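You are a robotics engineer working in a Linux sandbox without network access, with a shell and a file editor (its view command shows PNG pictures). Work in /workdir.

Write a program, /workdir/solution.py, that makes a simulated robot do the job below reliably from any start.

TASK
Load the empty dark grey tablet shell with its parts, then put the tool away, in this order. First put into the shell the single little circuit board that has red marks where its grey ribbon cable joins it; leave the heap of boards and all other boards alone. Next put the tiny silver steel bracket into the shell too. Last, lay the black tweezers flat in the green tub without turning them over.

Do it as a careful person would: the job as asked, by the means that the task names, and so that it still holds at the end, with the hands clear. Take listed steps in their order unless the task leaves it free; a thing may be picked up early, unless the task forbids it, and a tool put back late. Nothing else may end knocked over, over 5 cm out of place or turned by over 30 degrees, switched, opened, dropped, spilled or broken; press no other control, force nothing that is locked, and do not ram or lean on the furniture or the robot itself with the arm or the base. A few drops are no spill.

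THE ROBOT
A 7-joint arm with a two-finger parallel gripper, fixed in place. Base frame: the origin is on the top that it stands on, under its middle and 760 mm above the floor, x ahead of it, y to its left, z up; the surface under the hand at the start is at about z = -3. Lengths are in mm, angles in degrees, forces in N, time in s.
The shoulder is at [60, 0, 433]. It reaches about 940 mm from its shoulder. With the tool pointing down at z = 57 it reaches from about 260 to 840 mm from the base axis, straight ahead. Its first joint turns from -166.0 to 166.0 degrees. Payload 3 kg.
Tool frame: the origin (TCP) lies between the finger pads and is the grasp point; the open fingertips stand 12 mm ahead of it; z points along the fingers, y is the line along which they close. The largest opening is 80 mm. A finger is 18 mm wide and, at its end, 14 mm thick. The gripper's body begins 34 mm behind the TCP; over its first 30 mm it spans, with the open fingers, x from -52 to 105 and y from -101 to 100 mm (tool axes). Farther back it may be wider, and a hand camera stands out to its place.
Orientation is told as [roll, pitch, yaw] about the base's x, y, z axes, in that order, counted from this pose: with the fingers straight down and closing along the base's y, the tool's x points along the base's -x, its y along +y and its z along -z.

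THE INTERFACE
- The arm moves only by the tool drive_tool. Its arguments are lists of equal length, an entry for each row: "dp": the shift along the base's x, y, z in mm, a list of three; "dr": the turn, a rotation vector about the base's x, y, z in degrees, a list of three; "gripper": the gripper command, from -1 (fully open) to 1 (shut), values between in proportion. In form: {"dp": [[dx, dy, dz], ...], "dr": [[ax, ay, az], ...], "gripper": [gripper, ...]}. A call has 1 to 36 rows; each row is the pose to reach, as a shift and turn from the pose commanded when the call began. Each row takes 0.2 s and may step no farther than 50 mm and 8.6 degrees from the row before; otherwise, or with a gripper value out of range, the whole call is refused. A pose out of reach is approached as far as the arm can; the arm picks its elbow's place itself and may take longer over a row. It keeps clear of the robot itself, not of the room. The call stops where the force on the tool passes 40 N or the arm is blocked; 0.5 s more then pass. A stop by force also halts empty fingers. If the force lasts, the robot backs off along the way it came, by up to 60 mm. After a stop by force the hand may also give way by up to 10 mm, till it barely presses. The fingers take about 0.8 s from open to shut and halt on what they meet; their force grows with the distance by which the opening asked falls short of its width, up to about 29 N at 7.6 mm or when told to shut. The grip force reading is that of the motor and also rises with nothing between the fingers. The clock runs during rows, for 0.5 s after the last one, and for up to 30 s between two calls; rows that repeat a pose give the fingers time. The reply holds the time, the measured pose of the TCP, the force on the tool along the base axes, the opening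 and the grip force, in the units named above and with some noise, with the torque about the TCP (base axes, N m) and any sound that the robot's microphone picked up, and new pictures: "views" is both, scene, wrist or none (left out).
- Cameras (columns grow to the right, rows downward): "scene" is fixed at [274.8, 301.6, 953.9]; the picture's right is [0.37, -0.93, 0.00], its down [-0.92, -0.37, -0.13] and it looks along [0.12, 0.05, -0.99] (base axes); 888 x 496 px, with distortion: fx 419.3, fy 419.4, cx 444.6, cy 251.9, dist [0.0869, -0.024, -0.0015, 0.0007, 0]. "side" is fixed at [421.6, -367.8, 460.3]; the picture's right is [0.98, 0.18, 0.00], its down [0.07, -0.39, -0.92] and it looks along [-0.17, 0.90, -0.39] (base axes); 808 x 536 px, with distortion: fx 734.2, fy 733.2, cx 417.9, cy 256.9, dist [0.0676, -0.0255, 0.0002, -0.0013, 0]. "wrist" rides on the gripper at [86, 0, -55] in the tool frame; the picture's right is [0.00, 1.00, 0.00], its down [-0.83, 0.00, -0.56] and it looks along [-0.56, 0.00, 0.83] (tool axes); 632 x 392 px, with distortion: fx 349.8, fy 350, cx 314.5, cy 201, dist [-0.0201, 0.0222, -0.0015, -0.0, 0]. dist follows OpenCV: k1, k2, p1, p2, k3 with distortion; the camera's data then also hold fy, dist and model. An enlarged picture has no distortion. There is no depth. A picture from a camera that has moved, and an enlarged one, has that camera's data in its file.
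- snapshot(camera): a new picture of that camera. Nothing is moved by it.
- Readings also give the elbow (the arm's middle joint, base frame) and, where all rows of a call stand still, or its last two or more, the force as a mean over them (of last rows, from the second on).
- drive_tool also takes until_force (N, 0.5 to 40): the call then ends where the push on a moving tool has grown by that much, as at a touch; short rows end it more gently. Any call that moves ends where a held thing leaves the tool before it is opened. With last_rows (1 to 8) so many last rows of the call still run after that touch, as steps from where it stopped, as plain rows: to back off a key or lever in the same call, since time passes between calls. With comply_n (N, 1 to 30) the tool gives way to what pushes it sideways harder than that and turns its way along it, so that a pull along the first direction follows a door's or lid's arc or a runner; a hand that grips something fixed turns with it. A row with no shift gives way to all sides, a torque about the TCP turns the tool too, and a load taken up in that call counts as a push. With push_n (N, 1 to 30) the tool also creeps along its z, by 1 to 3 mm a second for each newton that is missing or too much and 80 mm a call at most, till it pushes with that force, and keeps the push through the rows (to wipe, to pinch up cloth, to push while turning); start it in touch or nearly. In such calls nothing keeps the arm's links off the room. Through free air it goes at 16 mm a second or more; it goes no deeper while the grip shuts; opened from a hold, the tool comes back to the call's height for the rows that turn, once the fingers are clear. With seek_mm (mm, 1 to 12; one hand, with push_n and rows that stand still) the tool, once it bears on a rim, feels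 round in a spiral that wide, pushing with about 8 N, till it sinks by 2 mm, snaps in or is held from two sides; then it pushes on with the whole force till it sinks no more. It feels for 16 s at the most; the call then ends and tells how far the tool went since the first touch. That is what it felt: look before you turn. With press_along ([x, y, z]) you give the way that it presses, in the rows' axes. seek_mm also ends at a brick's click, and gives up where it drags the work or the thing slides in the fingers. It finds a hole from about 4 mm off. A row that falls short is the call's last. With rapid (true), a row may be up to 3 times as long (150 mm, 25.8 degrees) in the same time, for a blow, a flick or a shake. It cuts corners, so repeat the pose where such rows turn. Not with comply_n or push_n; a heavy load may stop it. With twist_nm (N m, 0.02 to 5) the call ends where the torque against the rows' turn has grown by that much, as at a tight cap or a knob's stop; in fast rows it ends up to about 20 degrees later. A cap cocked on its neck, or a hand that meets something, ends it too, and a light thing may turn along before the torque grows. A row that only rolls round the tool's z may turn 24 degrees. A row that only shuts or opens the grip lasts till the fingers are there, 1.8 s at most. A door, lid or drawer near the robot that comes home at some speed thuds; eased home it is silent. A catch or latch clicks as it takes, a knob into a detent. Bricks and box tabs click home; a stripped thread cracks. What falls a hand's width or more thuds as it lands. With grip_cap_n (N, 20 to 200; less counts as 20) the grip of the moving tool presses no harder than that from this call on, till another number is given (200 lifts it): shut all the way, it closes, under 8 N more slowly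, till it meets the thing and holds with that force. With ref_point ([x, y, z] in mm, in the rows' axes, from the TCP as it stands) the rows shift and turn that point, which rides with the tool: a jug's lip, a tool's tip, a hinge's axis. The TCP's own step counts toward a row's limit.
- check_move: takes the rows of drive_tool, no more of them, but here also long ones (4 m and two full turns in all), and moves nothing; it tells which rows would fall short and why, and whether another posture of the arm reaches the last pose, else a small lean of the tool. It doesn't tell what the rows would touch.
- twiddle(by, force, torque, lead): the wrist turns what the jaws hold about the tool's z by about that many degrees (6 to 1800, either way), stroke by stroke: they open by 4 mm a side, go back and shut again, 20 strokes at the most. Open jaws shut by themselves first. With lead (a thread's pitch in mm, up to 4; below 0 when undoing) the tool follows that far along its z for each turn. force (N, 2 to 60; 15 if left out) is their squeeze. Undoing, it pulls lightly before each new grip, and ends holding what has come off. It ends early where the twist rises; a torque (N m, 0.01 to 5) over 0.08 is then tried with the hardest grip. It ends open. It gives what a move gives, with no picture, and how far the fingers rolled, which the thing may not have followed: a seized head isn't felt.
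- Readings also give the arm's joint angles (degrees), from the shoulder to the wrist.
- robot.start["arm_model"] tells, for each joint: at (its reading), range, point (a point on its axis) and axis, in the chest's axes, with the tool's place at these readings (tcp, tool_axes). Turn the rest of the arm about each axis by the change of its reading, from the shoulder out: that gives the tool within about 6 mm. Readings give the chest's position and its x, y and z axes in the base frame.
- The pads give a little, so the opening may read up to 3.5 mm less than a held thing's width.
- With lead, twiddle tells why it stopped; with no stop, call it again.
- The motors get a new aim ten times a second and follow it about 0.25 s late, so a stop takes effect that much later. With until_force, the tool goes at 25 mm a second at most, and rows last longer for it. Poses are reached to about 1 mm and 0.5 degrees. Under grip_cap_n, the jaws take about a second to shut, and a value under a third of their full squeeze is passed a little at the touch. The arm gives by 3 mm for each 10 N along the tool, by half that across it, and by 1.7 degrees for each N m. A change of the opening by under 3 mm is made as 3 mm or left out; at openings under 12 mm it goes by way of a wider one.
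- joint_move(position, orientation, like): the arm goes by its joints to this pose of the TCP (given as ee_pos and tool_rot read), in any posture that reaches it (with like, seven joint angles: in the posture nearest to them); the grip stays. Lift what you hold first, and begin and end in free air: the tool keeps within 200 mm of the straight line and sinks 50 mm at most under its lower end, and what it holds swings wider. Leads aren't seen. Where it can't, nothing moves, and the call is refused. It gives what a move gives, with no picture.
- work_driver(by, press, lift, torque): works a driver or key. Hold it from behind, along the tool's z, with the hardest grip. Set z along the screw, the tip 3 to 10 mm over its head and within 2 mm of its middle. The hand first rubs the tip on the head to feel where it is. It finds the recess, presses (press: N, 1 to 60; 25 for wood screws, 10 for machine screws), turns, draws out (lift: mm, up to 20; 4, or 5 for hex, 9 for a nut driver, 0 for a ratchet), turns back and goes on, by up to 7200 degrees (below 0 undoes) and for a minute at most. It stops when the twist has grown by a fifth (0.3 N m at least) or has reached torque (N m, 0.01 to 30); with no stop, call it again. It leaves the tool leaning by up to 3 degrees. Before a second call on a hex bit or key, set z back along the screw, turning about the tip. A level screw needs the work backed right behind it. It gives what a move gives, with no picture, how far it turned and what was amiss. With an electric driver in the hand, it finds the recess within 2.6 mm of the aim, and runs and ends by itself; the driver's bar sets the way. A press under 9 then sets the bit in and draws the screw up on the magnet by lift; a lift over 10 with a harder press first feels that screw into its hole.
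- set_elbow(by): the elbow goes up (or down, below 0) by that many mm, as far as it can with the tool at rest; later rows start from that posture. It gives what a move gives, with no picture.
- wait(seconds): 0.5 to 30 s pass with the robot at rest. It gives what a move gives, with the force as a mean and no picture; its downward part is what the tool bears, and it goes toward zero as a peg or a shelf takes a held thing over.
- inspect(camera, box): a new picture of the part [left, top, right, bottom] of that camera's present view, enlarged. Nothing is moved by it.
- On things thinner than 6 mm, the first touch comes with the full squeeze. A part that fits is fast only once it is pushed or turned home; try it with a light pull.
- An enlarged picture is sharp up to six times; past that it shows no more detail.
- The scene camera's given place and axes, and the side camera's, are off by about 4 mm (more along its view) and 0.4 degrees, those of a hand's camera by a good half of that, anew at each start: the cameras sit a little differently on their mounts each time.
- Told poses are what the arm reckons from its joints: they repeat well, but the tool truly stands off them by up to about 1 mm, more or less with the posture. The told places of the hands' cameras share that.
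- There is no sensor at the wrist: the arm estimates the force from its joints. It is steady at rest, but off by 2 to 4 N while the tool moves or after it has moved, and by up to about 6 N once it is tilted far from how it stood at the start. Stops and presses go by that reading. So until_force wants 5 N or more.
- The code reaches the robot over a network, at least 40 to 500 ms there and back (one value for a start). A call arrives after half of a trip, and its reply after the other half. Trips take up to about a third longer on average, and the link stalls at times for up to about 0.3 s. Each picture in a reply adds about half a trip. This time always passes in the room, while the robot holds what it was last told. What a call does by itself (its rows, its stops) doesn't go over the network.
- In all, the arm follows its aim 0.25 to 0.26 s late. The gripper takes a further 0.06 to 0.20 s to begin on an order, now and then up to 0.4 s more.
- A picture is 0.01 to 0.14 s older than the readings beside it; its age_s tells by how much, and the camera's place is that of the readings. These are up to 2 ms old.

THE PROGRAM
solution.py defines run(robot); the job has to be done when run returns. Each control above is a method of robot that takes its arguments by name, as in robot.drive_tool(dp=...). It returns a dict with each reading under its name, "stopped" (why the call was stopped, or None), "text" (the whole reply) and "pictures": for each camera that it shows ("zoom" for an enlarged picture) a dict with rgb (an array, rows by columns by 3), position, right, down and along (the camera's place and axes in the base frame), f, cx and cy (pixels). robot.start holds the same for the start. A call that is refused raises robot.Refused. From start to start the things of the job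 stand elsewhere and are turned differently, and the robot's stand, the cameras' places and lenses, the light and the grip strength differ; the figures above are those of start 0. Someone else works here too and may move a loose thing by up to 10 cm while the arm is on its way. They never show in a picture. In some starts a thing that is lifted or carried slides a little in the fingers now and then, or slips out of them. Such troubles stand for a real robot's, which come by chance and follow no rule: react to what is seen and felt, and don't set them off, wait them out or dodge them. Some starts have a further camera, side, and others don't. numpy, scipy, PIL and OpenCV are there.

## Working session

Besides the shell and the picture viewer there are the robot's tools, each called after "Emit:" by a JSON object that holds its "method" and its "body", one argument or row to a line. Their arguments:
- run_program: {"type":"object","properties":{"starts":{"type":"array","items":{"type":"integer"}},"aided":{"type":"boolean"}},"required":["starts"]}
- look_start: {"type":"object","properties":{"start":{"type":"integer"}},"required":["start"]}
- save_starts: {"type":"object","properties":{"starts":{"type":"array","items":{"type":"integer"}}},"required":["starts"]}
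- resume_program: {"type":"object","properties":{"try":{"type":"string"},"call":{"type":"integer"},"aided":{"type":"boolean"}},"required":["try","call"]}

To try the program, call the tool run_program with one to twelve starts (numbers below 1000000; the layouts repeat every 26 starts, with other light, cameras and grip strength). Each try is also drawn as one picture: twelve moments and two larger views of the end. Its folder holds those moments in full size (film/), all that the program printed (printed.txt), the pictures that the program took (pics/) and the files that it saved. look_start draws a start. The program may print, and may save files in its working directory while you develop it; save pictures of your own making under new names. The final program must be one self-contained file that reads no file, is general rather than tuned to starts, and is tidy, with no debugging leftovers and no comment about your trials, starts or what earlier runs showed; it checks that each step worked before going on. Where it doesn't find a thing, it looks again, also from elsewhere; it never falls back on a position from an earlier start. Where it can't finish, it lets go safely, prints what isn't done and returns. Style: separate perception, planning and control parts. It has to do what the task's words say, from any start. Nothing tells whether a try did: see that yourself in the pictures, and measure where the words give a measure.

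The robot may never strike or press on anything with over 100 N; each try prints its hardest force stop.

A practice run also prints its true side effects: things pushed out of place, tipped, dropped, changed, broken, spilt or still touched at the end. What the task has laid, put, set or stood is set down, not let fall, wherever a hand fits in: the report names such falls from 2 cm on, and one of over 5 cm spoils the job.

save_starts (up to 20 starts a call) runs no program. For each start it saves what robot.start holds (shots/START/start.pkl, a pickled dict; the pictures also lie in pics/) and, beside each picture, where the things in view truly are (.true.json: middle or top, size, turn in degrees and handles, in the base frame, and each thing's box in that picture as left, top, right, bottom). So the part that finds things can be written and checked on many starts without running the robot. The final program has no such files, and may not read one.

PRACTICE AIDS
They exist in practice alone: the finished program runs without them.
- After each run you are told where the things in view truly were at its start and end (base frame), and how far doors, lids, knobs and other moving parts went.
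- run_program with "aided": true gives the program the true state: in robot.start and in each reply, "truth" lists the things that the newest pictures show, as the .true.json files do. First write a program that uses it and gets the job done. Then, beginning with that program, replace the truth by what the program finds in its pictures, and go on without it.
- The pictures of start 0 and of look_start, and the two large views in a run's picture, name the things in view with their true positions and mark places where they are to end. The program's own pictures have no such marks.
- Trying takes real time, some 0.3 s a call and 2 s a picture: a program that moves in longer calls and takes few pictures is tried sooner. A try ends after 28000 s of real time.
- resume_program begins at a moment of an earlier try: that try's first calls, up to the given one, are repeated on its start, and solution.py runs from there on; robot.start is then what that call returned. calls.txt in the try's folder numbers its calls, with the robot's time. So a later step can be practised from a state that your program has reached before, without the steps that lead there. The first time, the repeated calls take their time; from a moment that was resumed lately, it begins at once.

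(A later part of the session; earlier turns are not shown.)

```bash
cd /workdir; python3 dev/story.py 45
```

```text
045_start132 bo#8=1.24/1 bo#10=1.26/1 w23.8@29 {z5 t3} bo#31=1.23/1 br#35=1.08/2 br#37=.95/1 w25.1@30 {z5 t2} br#57=1.02/2 tw#62=.88/3 tw#64=.63/2 w1.4@0 {z2 t1} tw#83=1.04/3 bo#87=1.22/1 br#91=1.04/1 [Done]
045_start133 bo#6=1.17/0 {z33 t1} bo#19=1.20/1 bo#21=1.13/1 w23.9@32 <shell by 16> {z5 t3} bo#40=1.21/1 {z32 t1} br#44=.99/1 br#46=.80/1 w25.1@29 {z3 t0} br#64=1.00/0 tw#69=.86/2 tw#71=.71/3 haulw0.8@6 {z1 t3} tw#84=.81/1 haulw1.5@22 <tub by 40> tw#97- tw#99=.71/7 tw#101- w1.1@5 {z2 t3} tw#120=1.03/2 bo#124=1.22/1 br#128=1.01/1 [Done]
045_start137 bo#6=1.25/0 bo#8=1.27/0 w43.1@30 {z3 t0} bo#27=1.26/1 {z32 t0} br#31=1.06/1 br#33=.93/0 w25.2@29 {z3 t0} br#51=1.02/1 tw#56=.88/2 tw#58- w1.4@0 {z2 t1} tw#76=1.03/2 bo#82=1.26/1 br#86=1.01/1 [Done]
045_start141 bo#6=1.23/0 bo#8=1.11/1 w23.9@30 {z5 t3} bo#27=1.22/1 br#31=.70/1 br#33=.72/1 w25.3@30 {z5 t2} br#51=.82/1 tw#58=.91/1 tw#60=.62/6 haulw1.4@4 {z1 t1} tw#73=.93/1 tw#75- w1.6@0 {z2 t1} tw#94=1.05/3 bo#98=1.23/1 br#102=.86/1 [Done]
045_start145 bo#8=1.24/1 bo#10=1.23/1 w43.0@29 {z3 t0} bo#28=1.22/1 {z32 t2} br#32=1.07/1 br#34=.90/2 w25.4@29 {z5 t5} br#54=1.06/1 tw#59=.94/4 tw#61=.72/5 w1.6@2 {z2 t0} tw#81=1.04/3 bo#85=1.22/1 br#89=1.06/1 [Done]
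045_start148 bo#6=1.24/1 bo#8=1.24/0 w23.8@29 {z5 t1} bo#28=1.23/2 br#32=1.02/1 br#34=.92/1 w25.1@30 {z5 t3} br#52=.83/1 tw#57=.93/4 tw#59=.90/3 tw#61=.71/3 w1.1@0 {z2 t1} tw#80=1.03/3 bo#84=1.24/2 br#88=.81/2 [Done]
045_start150 bo#8=1.24/0 bo#10=1.24/1 w42.8@30 {z3 t0} bo#31=1.26/1 {z32 t0} br#35=.72/1 br#37=.74/2 w25.2@29 {z5 t2} br#55=.87/1 tw#60=.95/4 tw#62=.91/4 haulw0.7@7 {z1 t3} tw#75=.94/3 tw#77- w1.4@0 {z2 t1} tw#95=1.05/2 bo#99=1.25/1 br#105=.85/1 [Done]
045_start151 bo#8=1.19/2 bo#10=1.20/1 w42.9@30 {z3 t0} bo#30=1.21/1 br#34=1.04/0 br#36=.97/2 w25.2@29 {z3 t0} br#54=1.05/1 tw#59=.92/2 tw#61=.74/2 w1.3@1 {z2 t1} tw#79=1.05/2 bo#83=1.20/1 br#87=1.03/2 [Done]
045_start152 bo#8=1.22/1 bo#10=1.23/1 w42.9@30 {z3 t0} bo#28=1.22/2 br#34=1.06/1 br#36=.97/1 w25.2@30 {z3 t0} br#54=.75/1 tw#59=.92/2 tw#61=.68/3 w1.3@-0 {z2 t1} tw#79=1.03/3 bo#85=1.22/1 br#89=.76/1 [Done]
045_start153 bo#6=1.09/1 bo#9=1.18/1 w42.9@30 {z3 t0} bo#28=1.10/1 br#32=.67/0 br#34=.99/1 w25.1@30 {z3 t0} br#52=.82/0 tw#57=.87/4 tw#59- w1.4@0 {z2 t1} tw#77=1.02/3 bo#81=1.11/1 br#85=.83/1 [Done]
045_start154 bo#6=1.21/1 bo#8=1.17/2 w42.8@30 {z3 t0} bo#26=1.20/3 br#30=.69/2 br#32=.79/3 w25.0@29 {z3 t0} br#50=.82/2 tw#55=.93/2 tw#57=.90/2 haulw0.0@3 {z0 t1} tw#71=.94/5 tw#73=.76/4 w1.2@2 {z2 t1} tw#94=1.04/3 bo#98=1.19/2 br#102=.83/2 [Done]
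045_start155 bo#6=1.17/2 bo#8=1.16/2 w43.1@30 {z3 t0} bo#27=1.20/1 br#31=.71/2 br#33=1.04/1 w25.4@31 [it slipped] {z1 t162} br#49=1.02/2 tw#54=.72/5 tw#56=.89/4 tw#58- w1.2@0 {z2 t1} tw#76=1.03/2 bo#80=1.20/1 br#84=.80/1 [Done]
```

```bash
cd /workdir && bash dev/mk.sh; wc -l sol.py && awk 'length>116 {print FILENAME": "FNR": "length}' src/*.py; python3 -m pyflakes sol.py 2>&1 | head; cat dev/mk.sh
```

```text
1592 sol.py
src/21_find.py: 57: 117
src/30_plan.py: 162: 117
src/30_plan.py: 204: 117
python3.13: No module named pyflakes
cat src/1*.py src/2*.py src/3*.py src/4*.py $(ls src/5*.py 2>/dev/null) > sol.py
```

```bash
cd /workdir && sed -n 1,520p sol.py
```

```text
"""Loads the tablet shell with the marked board and the bracket, then lays the tweezers in the tub.

Parts: things and geometry, perception, planning, control, and the job that ties them together.
Lengths are in mm, angles in degrees, forces in N, places in the robot's base frame.
"""
import contextlib
import itertools
from dataclasses import dataclass, replace
from functools import cached_property
from typing import Callable

import cv2
import numpy as np
from scipy import ndimage, optimize
from scipy.spatial.transform import Rotation

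# ======================================================================================
# Things and geometry
# ======================================================================================

PARTS = BOARD, BRACKET, TWEEZERS = "board", "bracket", "tweezers"
SHELL, TUB, SPONGE, SHAKER, CONSOLE = "shell", "tub", "sponge", "screw shaker", "belt console"

# Length along the thing's own x, width and height. The board's x runs along its ribbon,
# that of the tweezers towards their tips.
SIZE = {
    BOARD: (26, 44, 3.5), BRACKET: (26, 8, 3), TWEEZERS: (120, 7, 9), SHELL: (236, 146, 9),
    TUB: (190, 100, 35), SPONGE: (92, 67, 32), SHAKER: (110, 110, 30), CONSOLE: (208, 146, 58),
}
RIBBON_LENGTH, RIBBON_WIDTH = 132, 8
FLOOR = {SHELL: 3.0, TUB: 2.0, SPONGE: 32.0}                      # height at which they bear a load
FLAT = {SHELL: (72, 60), TUB: (84, 38), SPONGE: (41, 27)}         # half sizes of the level part
SHELL_INSIDE = (108, 62)
STOP_BUTTON = (56, -36)


def spin(yaw):
    """The 2 x 2 matrix of a turn in the plane."""
    c, s = np.cos(np.radians(yaw)), np.sin(np.radians(yaw))
    return np.array([[c, -s], [s, c]])


def distance(a, b):
    return float(np.linalg.norm(np.subtract(a, b)))


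def wrap(angle, period=360.0):
    return (angle + period / 2) % period - period / 2


def corners(half_x, half_y):
    return np.array([[1, 1], [-1, 1], [-1, -1], [1, -1]]) * [half_x, half_y]


def grid(*axes):
    """All combinations of the given coordinates, one to a row."""
    return np.stack(np.meshgrid(*axes, indexing="ij"), -1).reshape(-1, len(axes)).astype(float)


@dataclass(frozen=True, eq=False)
class Thing:
    """Where a thing lies: its middle, its turn and the height of what it rests on."""
    kind: str
    xy: np.ndarray
    yaw: float
    z: float = 0.0
    score: float = 0.0

    def to_base(self, points):
        return np.asarray(points, float) @ spin(self.yaw).T + self.xy

    def to_own(self, points):
        return (np.asarray(points, float) - self.xy) @ spin(self.yaw)

    def covers(self, points, margin=0.0):
        return bool(np.all(np.abs(self.to_own(points)) <= np.array(SIZE[self.kind][:2]) / 2 + margin))

    def rides_on(self, support):
        return self.kind in PARTS and support.kind not in PARTS and support.covers(self.xy)

    def outline(self):
        return self.to_base(corners(SIZE[self.kind][0] / 2, SIZE[self.kind][1] / 2))

    def underside(self):
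        points = self.to_base(grid(np.linspace(-0.5, 0.5, 13), np.linspace(-0.5, 0.5, 7)) * SIZE[self.kind][:2])
        return np.insert(points, 2, self.z, axis=1)

    def shift_from(self, other):
        """How far a corner of this sighting lies from the nearest corner of the other, at most."""
        gaps = np.linalg.norm(self.outline()[:, None] - other.outline()[None], axis=2)
        return float(gaps.min(axis=1).max())


@dataclass(frozen=True, eq=False)
class Pose:
    """A pose of the hand. Hand axes: x the way the camera faces, y across the fingers, z up."""
    at: np.ndarray
    yaw: float
    pitch: float = 0.0
    roll: float = 0.0

    @property
    def turn(self):
        return Rotation.from_euler("xyz", [self.roll, self.pitch, self.yaw], degrees=True)

    def shifted(self, by):
        return replace(self, at=self.at + by)

    def raised(self, by):
        return self.shifted([0, 0, by])

    def at_height(self, z):
        return self.raised(z - self.at[2])


# ======================================================================================
# Perception
# ======================================================================================

PAD_EDGES = np.array([[-9, 10.5, -10], [-9, 10.5, 6.4], [-9, 1.5, 14.5]])   # hand axes, y from the pad's face
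FINGER_HULL = np.vstack([grid([-10, 10], [-3, 17], [-14, 5]), grid([-13, 13], [-3, 34], [22])])


def colour_cast(rgb):
    """The tint, as a factor for each colour, of the nearly grey parts of a picture."""
    pixels = np.asarray(rgb, np.float32)[::2, ::2].reshape(-1, 3)
    pixels = pixels[(pixels.min(axis=1) > 90) & (pixels.max(axis=1) < 240)]
    tints, cast = pixels / pixels[:, 1:2], np.ones(3, np.float32)
    for tolerance in (0.16, 0.1, 0.07):
        grey = tints[np.abs(tints - cast).max(axis=1) < tolerance]
        if len(grey) > 100:
            cast = np.median(grey, axis=0)
    return cast


class Picture:
    """A camera's picture with its geometry. `offset` corrects the camera's told place."""

    def __init__(self, data, cast=1.0, offset=0.0):
        rgb = np.asarray(data["rgb"], np.float32)
        self.rgb = np.where(rgb > 248, rgb, np.minimum(rgb / cast, 255))
        self.usable = np.ones(self.rgb.shape[:2], np.float32)
        self.usable[:2] = 0
        self.place = np.asarray(data["position"], float) + offset
        self.axes = np.array([data["right"], data["down"], data["along"]], float)
        self.focal = np.array([data["f"], data.get("fy", data["f"])], float)
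        self.centre = np.array([data["cx"], data["cy"]], float)
        self.distortion = np.asarray(data.get("dist", np.zeros(5)), float)

    def project(self, points):
        """The pixels at which points appear; far off the picture for those out of view."""
        local = (np.asarray(points, float) - self.place) @ self.axes.T
        x, y = (np.clip(local[..., i] / np.maximum(local[..., 2], 1e-6), -1.5, 1.5) for i in (0, 1))
        k1, k2, p1, p2, k3 = self.distortion
        r2 = x * x + y * y
        gain = 1 + r2 * (k1 + r2 * (k2 + r2 * k3))
        bent = np.stack([x * gain + 2 * p1 * x * y + p2 * (r2 + 2 * x * x),
                         y * gain + 2 * p2 * x * y + p1 * (r2 + 2 * y * y)], axis=-1)
        return bent * self.focal + self.centre

    def aim(self):
        """The spot of the bench in the middle of the picture."""
        return (self.place - self.axes[2] * self.place[2] / self.axes[2, 2])[:2]

    def frames(self, thing):
        """Whether the whole top of the thing is within the picture's borders."""
        pixels = self.project(np.insert(thing.outline(), 2, thing.z + SIZE[thing.kind][2], axis=1))
        return bool(np.all((pixels > 0) & (pixels < self.usable.shape[::-1])))

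    def hide(self, points):
        """Marks the part of the picture that a body with these corners covers as unusable."""
        cv2.fillConvexPoly(self.usable, cv2.convexHull(self.project(points).astype(np.int32)), 0)

    def sample(self, places, z):
        """The colours seen at a grid of places on a level plane, and which of them the picture shows."""
        pixels = self.project(np.insert(places, 2, z, axis=2)).astype(np.float32)
        rgb = cv2.remap(self.rgb, pixels, None, cv2.INTER_LINEAR, borderMode=cv2.BORDER_REPLICATE)
        return rgb, cv2.remap(self.usable, pixels, None, cv2.INTER_NEAREST)


def on_fingers(points, pose, opening):
    """Points given for one finger, in the base frame for each of the two."""
    return [pose.turn.apply((points + [0, opening / 2, 0]) * [1, side, 1]) + pose.at for side in (1, -1)]


def board_hulls(board):
    """The corners of a board and of its ribbon, which hangs down to the bench from a raised one."""
    heights = np.maximum(board.z + np.repeat([2, -4, -18], 2), 4)
    return (np.insert(board.to_base(corners(14, 23)), 2, board.z + 2, axis=1),
            np.column_stack([board.to_base(grid([13, 80, 148], [-6, 6])), heights]))


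def find_mount_error(data, pose, opening):
    """How far the wrist camera sits from its told place, in hand axes, from where it shows the pads."""
    picture = Picture(data)
    light = np.log(picture.rgb.mean(axis=2) + 20)
    pads, seen = on_fingers(PAD_EDGES, pose, opening), []
    for pad in pads:
        upper, corner, lower = picture.project(pad)
        wedge = np.zeros((61, 61), np.float32)
        cv2.fillConvexPoly(wedge, np.int32([4 * (upper - corner), (0, 0), 4 * (lower - corner)]) + 30, 1)
        edges = ndimage.gaussian_filter(wedge, 3) - ndimage.gaussian_filter(wedge, 0.8)
        match = cv2.filter2D(light, -1, edges - np.abs(edges) * edges.sum() / np.abs(edges).sum())
        rows, columns = np.indices(match.shape)
        match[np.hypot(columns - corner[0], rows - corner[1]) > 32] = -np.inf
        seen.append(np.unravel_index(match.argmax(), match.shape)[::-1])

    def misfit(error):
        return (picture.project([pad[1] - pose.turn.apply(error) for pad in pads]) - seen).ravel()

    fit = optimize.least_squares(misfit, np.zeros(3))
    return fit.x if np.abs(fit.fun).max() < 5 else np.zeros(3)


def ramp(values, zero, one):
    return np.clip((values - zero) / (one - zero), 0, 1)


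class Cues:
    """What each cell of a view from above looks like. Colours are told as shares from 0 to 1."""

    def __init__(self, rgb, shown, cell):
        self.shown, self.cell = shown, cell
        red, self.light, blue = np.log(rgb + 8).transpose(2, 0, 1).copy()
        self.over_red, self.over_blue = self.light - red, self.light - blue     # the lead of green

    @cached_property
    def neutral(self):
        return ramp(np.abs(self.over_red), 0.18, 0.09) * ramp(np.abs(self.over_blue + 0.04), 0.24, 0.14)

    @cached_property
    def dark_grey(self):
        return self.neutral * ramp(self.light, 5.2, 5.0) * ramp(self.light, 3.5, 4.0)

    @cached_property
    def cream(self):
        return ramp(self.light, 4.9, 5.15) * ramp(self.over_red, 0.12, 0.06) * (1 - self.yellow)

    @cached_property
    def leaf_green(self):
        """The green of the tub and the sponge, as against the bluish green of the mat and the belt."""
        hue = ramp(self.over_blue - self.over_red / 2, -0.03, 0.04) * ramp(self.over_red, 0.1, 0.2)
        return hue * ramp(self.over_blue, 0.14, 0.22) * ramp(self.light, 3.6, 4.0)

    @cached_property
    def yellow(self):
        return ramp(self.over_blue, 0.3, 0.5) * ramp(np.abs(self.over_red + 0.1), 0.3, 0.2)

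    @cached_property
    def red(self):
        return ramp(self.over_red + np.maximum(self.over_blue, 0), -0.05, -0.35)

    @cached_property
    def edge(self):
        size = 2 * max(1, round(1.5 / self.cell)) + 1
        layers = cv2.GaussianBlur(np.dstack([self.light, 2 * self.over_red, 2 * self.over_blue]), (3, 3), 0.7)
        steps = cv2.morphologyEx(layers, cv2.MORPH_GRADIENT, np.ones((size, size))).max(axis=2)
        return ramp(steps, 0.15, 0.6)

    @cached_property
    def open_ground(self):
        """Green or light: what the tweezers can be seen against."""
        return np.maximum(ramp(self.over_red, 0.06, 0.14) * ramp(self.light, 3.7, 4.0), ramp(self.light, 4.7, 4.9))

    @cached_property
    def steel(self):
        return np.minimum(self.light, 5.3) - np.clip(self.over_red, 0, 0.5) - np.clip(self.over_blue, 0, 0.4)

    @cached_property
    def black(self):
        return -np.minimum(self.light, 5.0) - np.clip(self.over_red, 0, 0.3) * 1.5 - ramp(self.light, 4.7, 5.1) * 0.3

    @cached_property
    def drab(self):
        """Neither green nor bright."""
        return -2 * np.clip(self.over_red, 0, 0.3) - 0.3 * self.light - 0.6 * ramp(self.light, 4.7, 5.1)


class Boxes:
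    """Means of a cue over a box, for a thing with the given turn at each spot of a square grid."""

    def __init__(self, cues, yaw, spots):
        self.cues, self.cell, self.spots = cues, cues.cell, spots
        self.middle = len(cues.shown) // 2
        self.turn = cv2.getRotationMatrix2D((self.middle, self.middle), yaw, 1)
        self.turned, self.means = {}, {}

    def _sum(self, cue, size):
        if cue not in self.turned:
            layer = getattr(self.cues, cue) * self.cues.shown
            self.turned[cue] = cv2.warpAffine(layer, self.turn, layer.shape)
        return cv2.blur(self.turned[cue], size, anchor=(0, 0))

    def __call__(self, cue, x, y, unseen=np.nan):
        """The box spans x and y in the thing's axes; `unseen` stands in where the picture lacks it."""
        size = tuple(max(1, round(abs(high - low) / self.cell)) for low, high in (x, y))
        key = (cue, size, unseen)
        if key not in self.means:
            share = self._sum("shown", size)
            self.means[key] = np.where(share > 0.5, self._sum(cue, size) / (share + 1e-6), np.float32(unseen))
        left, top = (self.middle - self.spots + round((sum(span) / self.cell - cells + 1) / 2)
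                     for span, cells in zip((x, y), size))
        return self.means[key][top:top + 2 * self.spots + 1, left:left + 2 * self.spots + 1]


def borders(kind, inner, outer, share=0.8):
    """Strips along the four sides of a thing, between two distances from its outline."""
    a, b = SIZE[kind][0] / 2, SIZE[kind][1] / 2
    return ([((s * (a + inner), s * (a + outer)), (-share * b, share * b)) for s in (1, -1)]
            + [((-share * a, share * a), (s * (b + inner), s * (b + outer))) for s in (1, -1)])


def mean(maps):
    maps = list(maps)
    return sum(maps) / len(maps)


def rate_slab(box, kind, colour, beyond):
    """High where a colour fills the thing's outline, ends there in edges and is absent beyond it."""
    fill = mean(box(colour, *strip, unseen=0.5) for strip in borders(kind, -SIZE[kind][1] / 3, 0))
    spills = np.array([box(colour, *strip, unseen=0.4) for strip in borders(kind, *beyond)])
    edges = mean(box("edge", *strip, unseen=0.2) for strip in borders(kind, -2, 1))
    return (fill - 0.6 * spills.mean(axis=0) - 0.4 * spills.max(axis=0)) * (0.4 + 0.6 * edges)


def rate_shell(box):
    return rate_slab(box, SHELL, "dark_grey", (0, 16))


def rate_tub(box):
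    return rate_slab(box, TUB, "leaf_green", (15, 45))


def rate_sponge(box):
    return rate_slab(box, SPONGE, "leaf_green", (0, 14))


def rate_shaker(box):
    fill = np.minimum(box("neutral", (-52, 52), (-18, 18)), box("neutral", (-18, 18), (-52, 52)))
    light = box("light", (-38, 38), (-38, 38))
    spill = mean(box("neutral", *strip, unseen=0.3) * ramp(box("light", *strip, unseen=0) - light, 0.5, 0.2)
                 for strip in borders(SHAKER, 0, 30, share=0.5))
    return (fill - spill) * ramp(light, 4.9, 4.7) * ramp(box("edge", (-32, 32), (-32, 32)), 0, 0.2)


def rate_console(box):
    x, y = STOP_BUTTON
    collar, button = (box(colour, (x - r, x + r), (y - r, y + r)) for colour, r in (("yellow", 25), ("red", 50)))
    display = 1 - box("cream", (32, 88), (18, 46), unseen=0.5)
    top = mean(box("cream", *strip, unseen=0.6) for strip in borders(CONSOLE, -14, 0))
    return np.tanh(4 * collar) * ramp(button, 0.01, 0.05) * display * top


BOARD_PADS = [((-12, -2.5), (15.2, 21.5)), ((5.3, 12), (15.6, 21.5)), ((-13, -6.2), (-4.2, 4.2)),
              ((-0.7, 5.5), (-7.5, 7.5)), ((-11.7, 1.1), (-21.5, -15.2)), ((3.5, 12), (-21.4, -15.8))]
BOARD_GAPS = [((-4.5, 5), (8, 15)), ((-4.5, 5), (-15, -8)), ((-6, -1), (-8, 8)),
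              ((-13, -5), (4.5, 8)), ((-13, -5), (-8, -4.5))]
BACK_PADS = [(x, (side * near, side * far)) for side in (1, -1)
             for x, near, far in (((-11, -3), 13, 19), ((4, 11), 9.5, 16), ((-12, -6), 0, 4.5), ((14, 30), 0, 3))]
BACK_GAPS = [(x, (side * near, side * far)) for side in (1, -1)
             for x, near, far in (((-2, 3), 8, 19), ((-4, 12), 0, 4.5), ((-12, -8), 6, 11))]


def pad_contrast(box, cue, pads, gaps):
    dark = mean(box(cue, *gap) for gap in gaps)
    steps = np.tanh([1.2 * (box(cue, *pad) - dark) for pad in pads])
    return (steps.mean(axis=0) + steps.min(axis=0)) / 2


def lies_alone(box):
    """Tells a single board from one of the heap."""
    return ramp(mean(box("edge", *strip, unseen=0.3) for strip in borders(BOARD, 4, 30, share=1.5)), 0.6, 0.35)


def rate_board(box):
    """Light pads on a dark base, with red marks along the ribbon's side."""
    marks = np.minimum(box("red", (6, 11), (0, 15)), box("red", (5, 10), (-14, 0)))
    marks = marks - box("red", (-13, 2), (-22, 22))
    pads = np.maximum(pad_contrast(box, "light", BOARD_PADS, BOARD_GAPS) + 0.3, 0)
    return pads * np.tanh(4 * marks) * lies_alone(box)


def rate_board_back(box):
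    """Four corner pads, a comb of pins and the ribbon's root, on a dark base that is not green."""
    not_green = ramp(box("over_red", (-12, 12), (-20, 20)), 0.2, 0.03)
    return pad_contrast(box, "steel", BACK_PADS, BACK_GAPS) * not_green * lies_alone(box)


def rate_bracket(box):
    """An even, colourless bar that stands out from what lies beside it on all sides."""
    halves = [(-12.5, 0), (0, 12.5)]
    inside = [box("steel", half, (-3.5, 3.5)) for half in halves]
    steps = np.array([bar - box("steel", x, y) for bar, half, end in zip(inside, halves, (-1, 1))
                      for x, y in ((half, (4.5, 8)), (half, (-8, -4.5)), ((13 * end, 17 * end), (-3.5, 3.5)))])
    hidden = np.isnan(steps)
    steps = np.tanh(1.5 * np.where(hidden, np.nansum(steps, axis=0) / 6, steps))
    on_white = mean(box("cream", *strip) for strip in borders(BRACKET, 3, 12)) > 0.9
    steps *= np.where(on_white, -2, 1)
    colourless = box("neutral", (-11, 11), (-2.5, 2.5))
    return (steps.mean(axis=0) + steps.min(axis=0)) / 2 * colourless * (hidden.sum(axis=0) <= 2)


def rate_bracket_end(box):
    """One end of the bar stands out on green; the other may merge with white foam or with glare."""
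    free, merged = (box("steel", half, (-3, 3)) for half in ((1, 12), (-12, -1)))
    around = [((6, 13), (4.5, 7)), ((6, 13), (-7, -4.5)), ((13.5, 17), (-3.5, 3.5))]
    step = np.min([free - box("steel", *strip) for strip in around], axis=0)
    on_green = ramp(mean(box("over_red", *strip) for strip in around), 0.03, 0.12)
    even = ramp(np.abs(free - merged), 0.4, 0.15) * box("neutral", (-11, 11), (-2.5, 2.5))
    return np.tanh(2 * step) * on_green * even


def rate_tweezers(box, cue="black"):
    """A dark line on open ground that does not go on beyond its two ends."""
    def ridge(start):
        line, *flanks = (box(cue, (start, start + 20), y) for y in ((-2.5, 2.5), (4.5, 9.5), (-9.5, -4.5)))
        return np.tanh(4 * (line - np.fmax(*flanks)))

    parts = np.array([ridge(start) for start in range(-60, 60, 20)])
    beyond = np.fmax(np.fmax(ridge(-86), ridge(66)), 0)
    ground = np.fmin(box("open_ground", (-60, 60), (5, 15)), box("open_ground", (-60, 60), (-15, -5)))
    return (0.8 * parts.mean(axis=0) + 0.2 * parts.min(axis=0) - 0.6 * beyond) * ramp(ground, 0.3, 0.8)


def rate_tweezers_flank(box):
    """Tweezers on their side shine, so that they stand out by colour rather than by darkness."""
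    return rate_tweezers(box, "drab")


class Closeup:
    """A fine view from above in a thing's own axes, against which drawings of the thing are matched."""

    def __init__(self, picture, thing, half_size, cell):
        self.thing, self.cell = thing, cell
        self.plane = thing.z + PATTERNS[thing.kind].height
        own = np.dstack(np.meshgrid(*(np.arange(-half, half + cell / 2, cell) for half in half_size)))
        self.corner = own[0, 0]
        self.cues = Cues(*picture.sample(thing.to_base(own), self.plane), cell)

    def draw(self, shapes, stroke):
        drawing = np.zeros(np.multiply(self.cues.shown.shape, 3), np.uint8)
        for shape in shapes:
            pixels = [np.round((shape - self.corner) / self.cell * 3 + 1).astype(np.int32)]
            cv2.fillPoly(drawing, pixels, 1)
            cv2.polylines(drawing, pixels, True, 1, stroke)
        return cv2.GaussianBlur(drawing.astype(np.float32), (0, 0), 3)[1::3, 1::3]

    def detail(self, layer):
        """The layer without its slow changes, such as glare."""
        shown = self.cues.shown
        around = ndimage.gaussian_filter(layer * shown, 4) / (ndimage.gaussian_filter(shown, 4) + 1e-6)
        rest = (layer - around) * shown
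        return np.tanh(rest / (2 * rest.std() + 1e-6))

    def ridges(self, layer):
        """What stands out of the layer as a narrow line along the thing."""
        return np.tanh(2 * (layer - ndimage.median_filter(layer, (51, 1), mode="nearest"))) * self.cues.shown

    def match(self, seen, drawing, turns, play):
        """The thing, shifted and turned to where its drawing fits best; the score tells how well."""
        fits, cells = [], round(play / self.cell)
        for turn in turns:
            likeness = cv2.matchTemplate(seen, drawing(turn)[cells:-cells, cells:-cells], cv2.TM_CCOEFF_NORMED)
            _, score, _, spot = cv2.minMaxLoc(likeness)
            xy = self.thing.to_base((np.array(spot) - cells) * self.cell)
            fits.append(replace(self.thing, xy=xy, yaw=self.thing.yaw + turn, score=score))
        return max(fits, key=lambda fit: fit.score)


def confirm_slab(picture, thing):
    """The near side shows in the colour of the top and draws the fit towards the camera; this undoes that."""
    slope = (thing.xy - picture.place[:2]) / (picture.place[2] - SIZE[thing.kind][2])
    return replace(thing, xy=thing.xy + 4.5 * slope)


def confirm_board_back(picture, thing):
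    """Matches the pads' shapes, which tells the board's true turn."""
    view = Closeup(picture, thing, (16.8, 24.8), 0.8)
    pads = [grid(x, y)[[0, 1, 3, 2]] for x, y in BACK_PADS]

    def drawing(turn):
        return view.detail(view.draw([pad @ spin(turn).T for pad in pads], 1))

    return view.match(view.detail(view.cues.light), drawing, np.arange(-6, 7, 2), 2.4)


def confirm_bracket(picture, thing, left_out=0.0):
    """Matches the sharp outline, which tells the bracket from a lamp's reflection or a corner of foam."""
    view = Closeup(picture, thing, (20, 11), 0.35)
    view.cues.shown[:, :round(left_out / view.cell)] = 0

    def drawing(turn):
        return view.detail(view.draw([Thing(BRACKET, np.zeros(2), turn).outline()], 1))

    fit = view.match(view.detail(view.cues.steel), drawing, np.arange(-6, 7), 3)
    return replace(fit, score=fit.score * ramp(thing.score, -1.2, 0.6))


def confirm_bracket_end(picture, thing):
    return confirm_bracket(picture, thing, left_out=22.0)


LEG_PROFILE = np.array([[-60, 2.3], [-38, 3.2], [-10, 4.4], [10, 4.4], [60, 0.6]])
LEG = np.vstack([LEG_PROFILE, LEG_PROFILE[::-1] * [1, -1]])
EITHER_WAY = grid([0, 180], np.arange(-2, 2.1, 0.5)).sum(axis=1)


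def ends_free(picture, tweezers):
    """Near one unless a dark band runs on from either end, as it does in a gap or a seam."""
    cues = Closeup(picture, tweezers, (96, 14), 1).cues
    ground = cues.open_ground * cues.shown
    band = (1 - ground[12:-12].min(axis=0)) * ground[:6].max(axis=0) * ground[-6:].max(axis=0)
    return ramp(max(band[:28].mean(), band[-28:].mean()), 1.7, 0.6)


def confirm_tweezers_flank(picture, thing):
    """Matches the outline of the upper leg."""
    view = Closeup(picture, thing, (90, 22.5), 0.5)
    fit = view.match(view.ridges(view.cues.drab), lambda turn: view.draw([LEG @ spin(turn).T], 5), EITHER_WAY, 8)
    cues = Closeup(picture, fit, (50, 8), 1).cues
```

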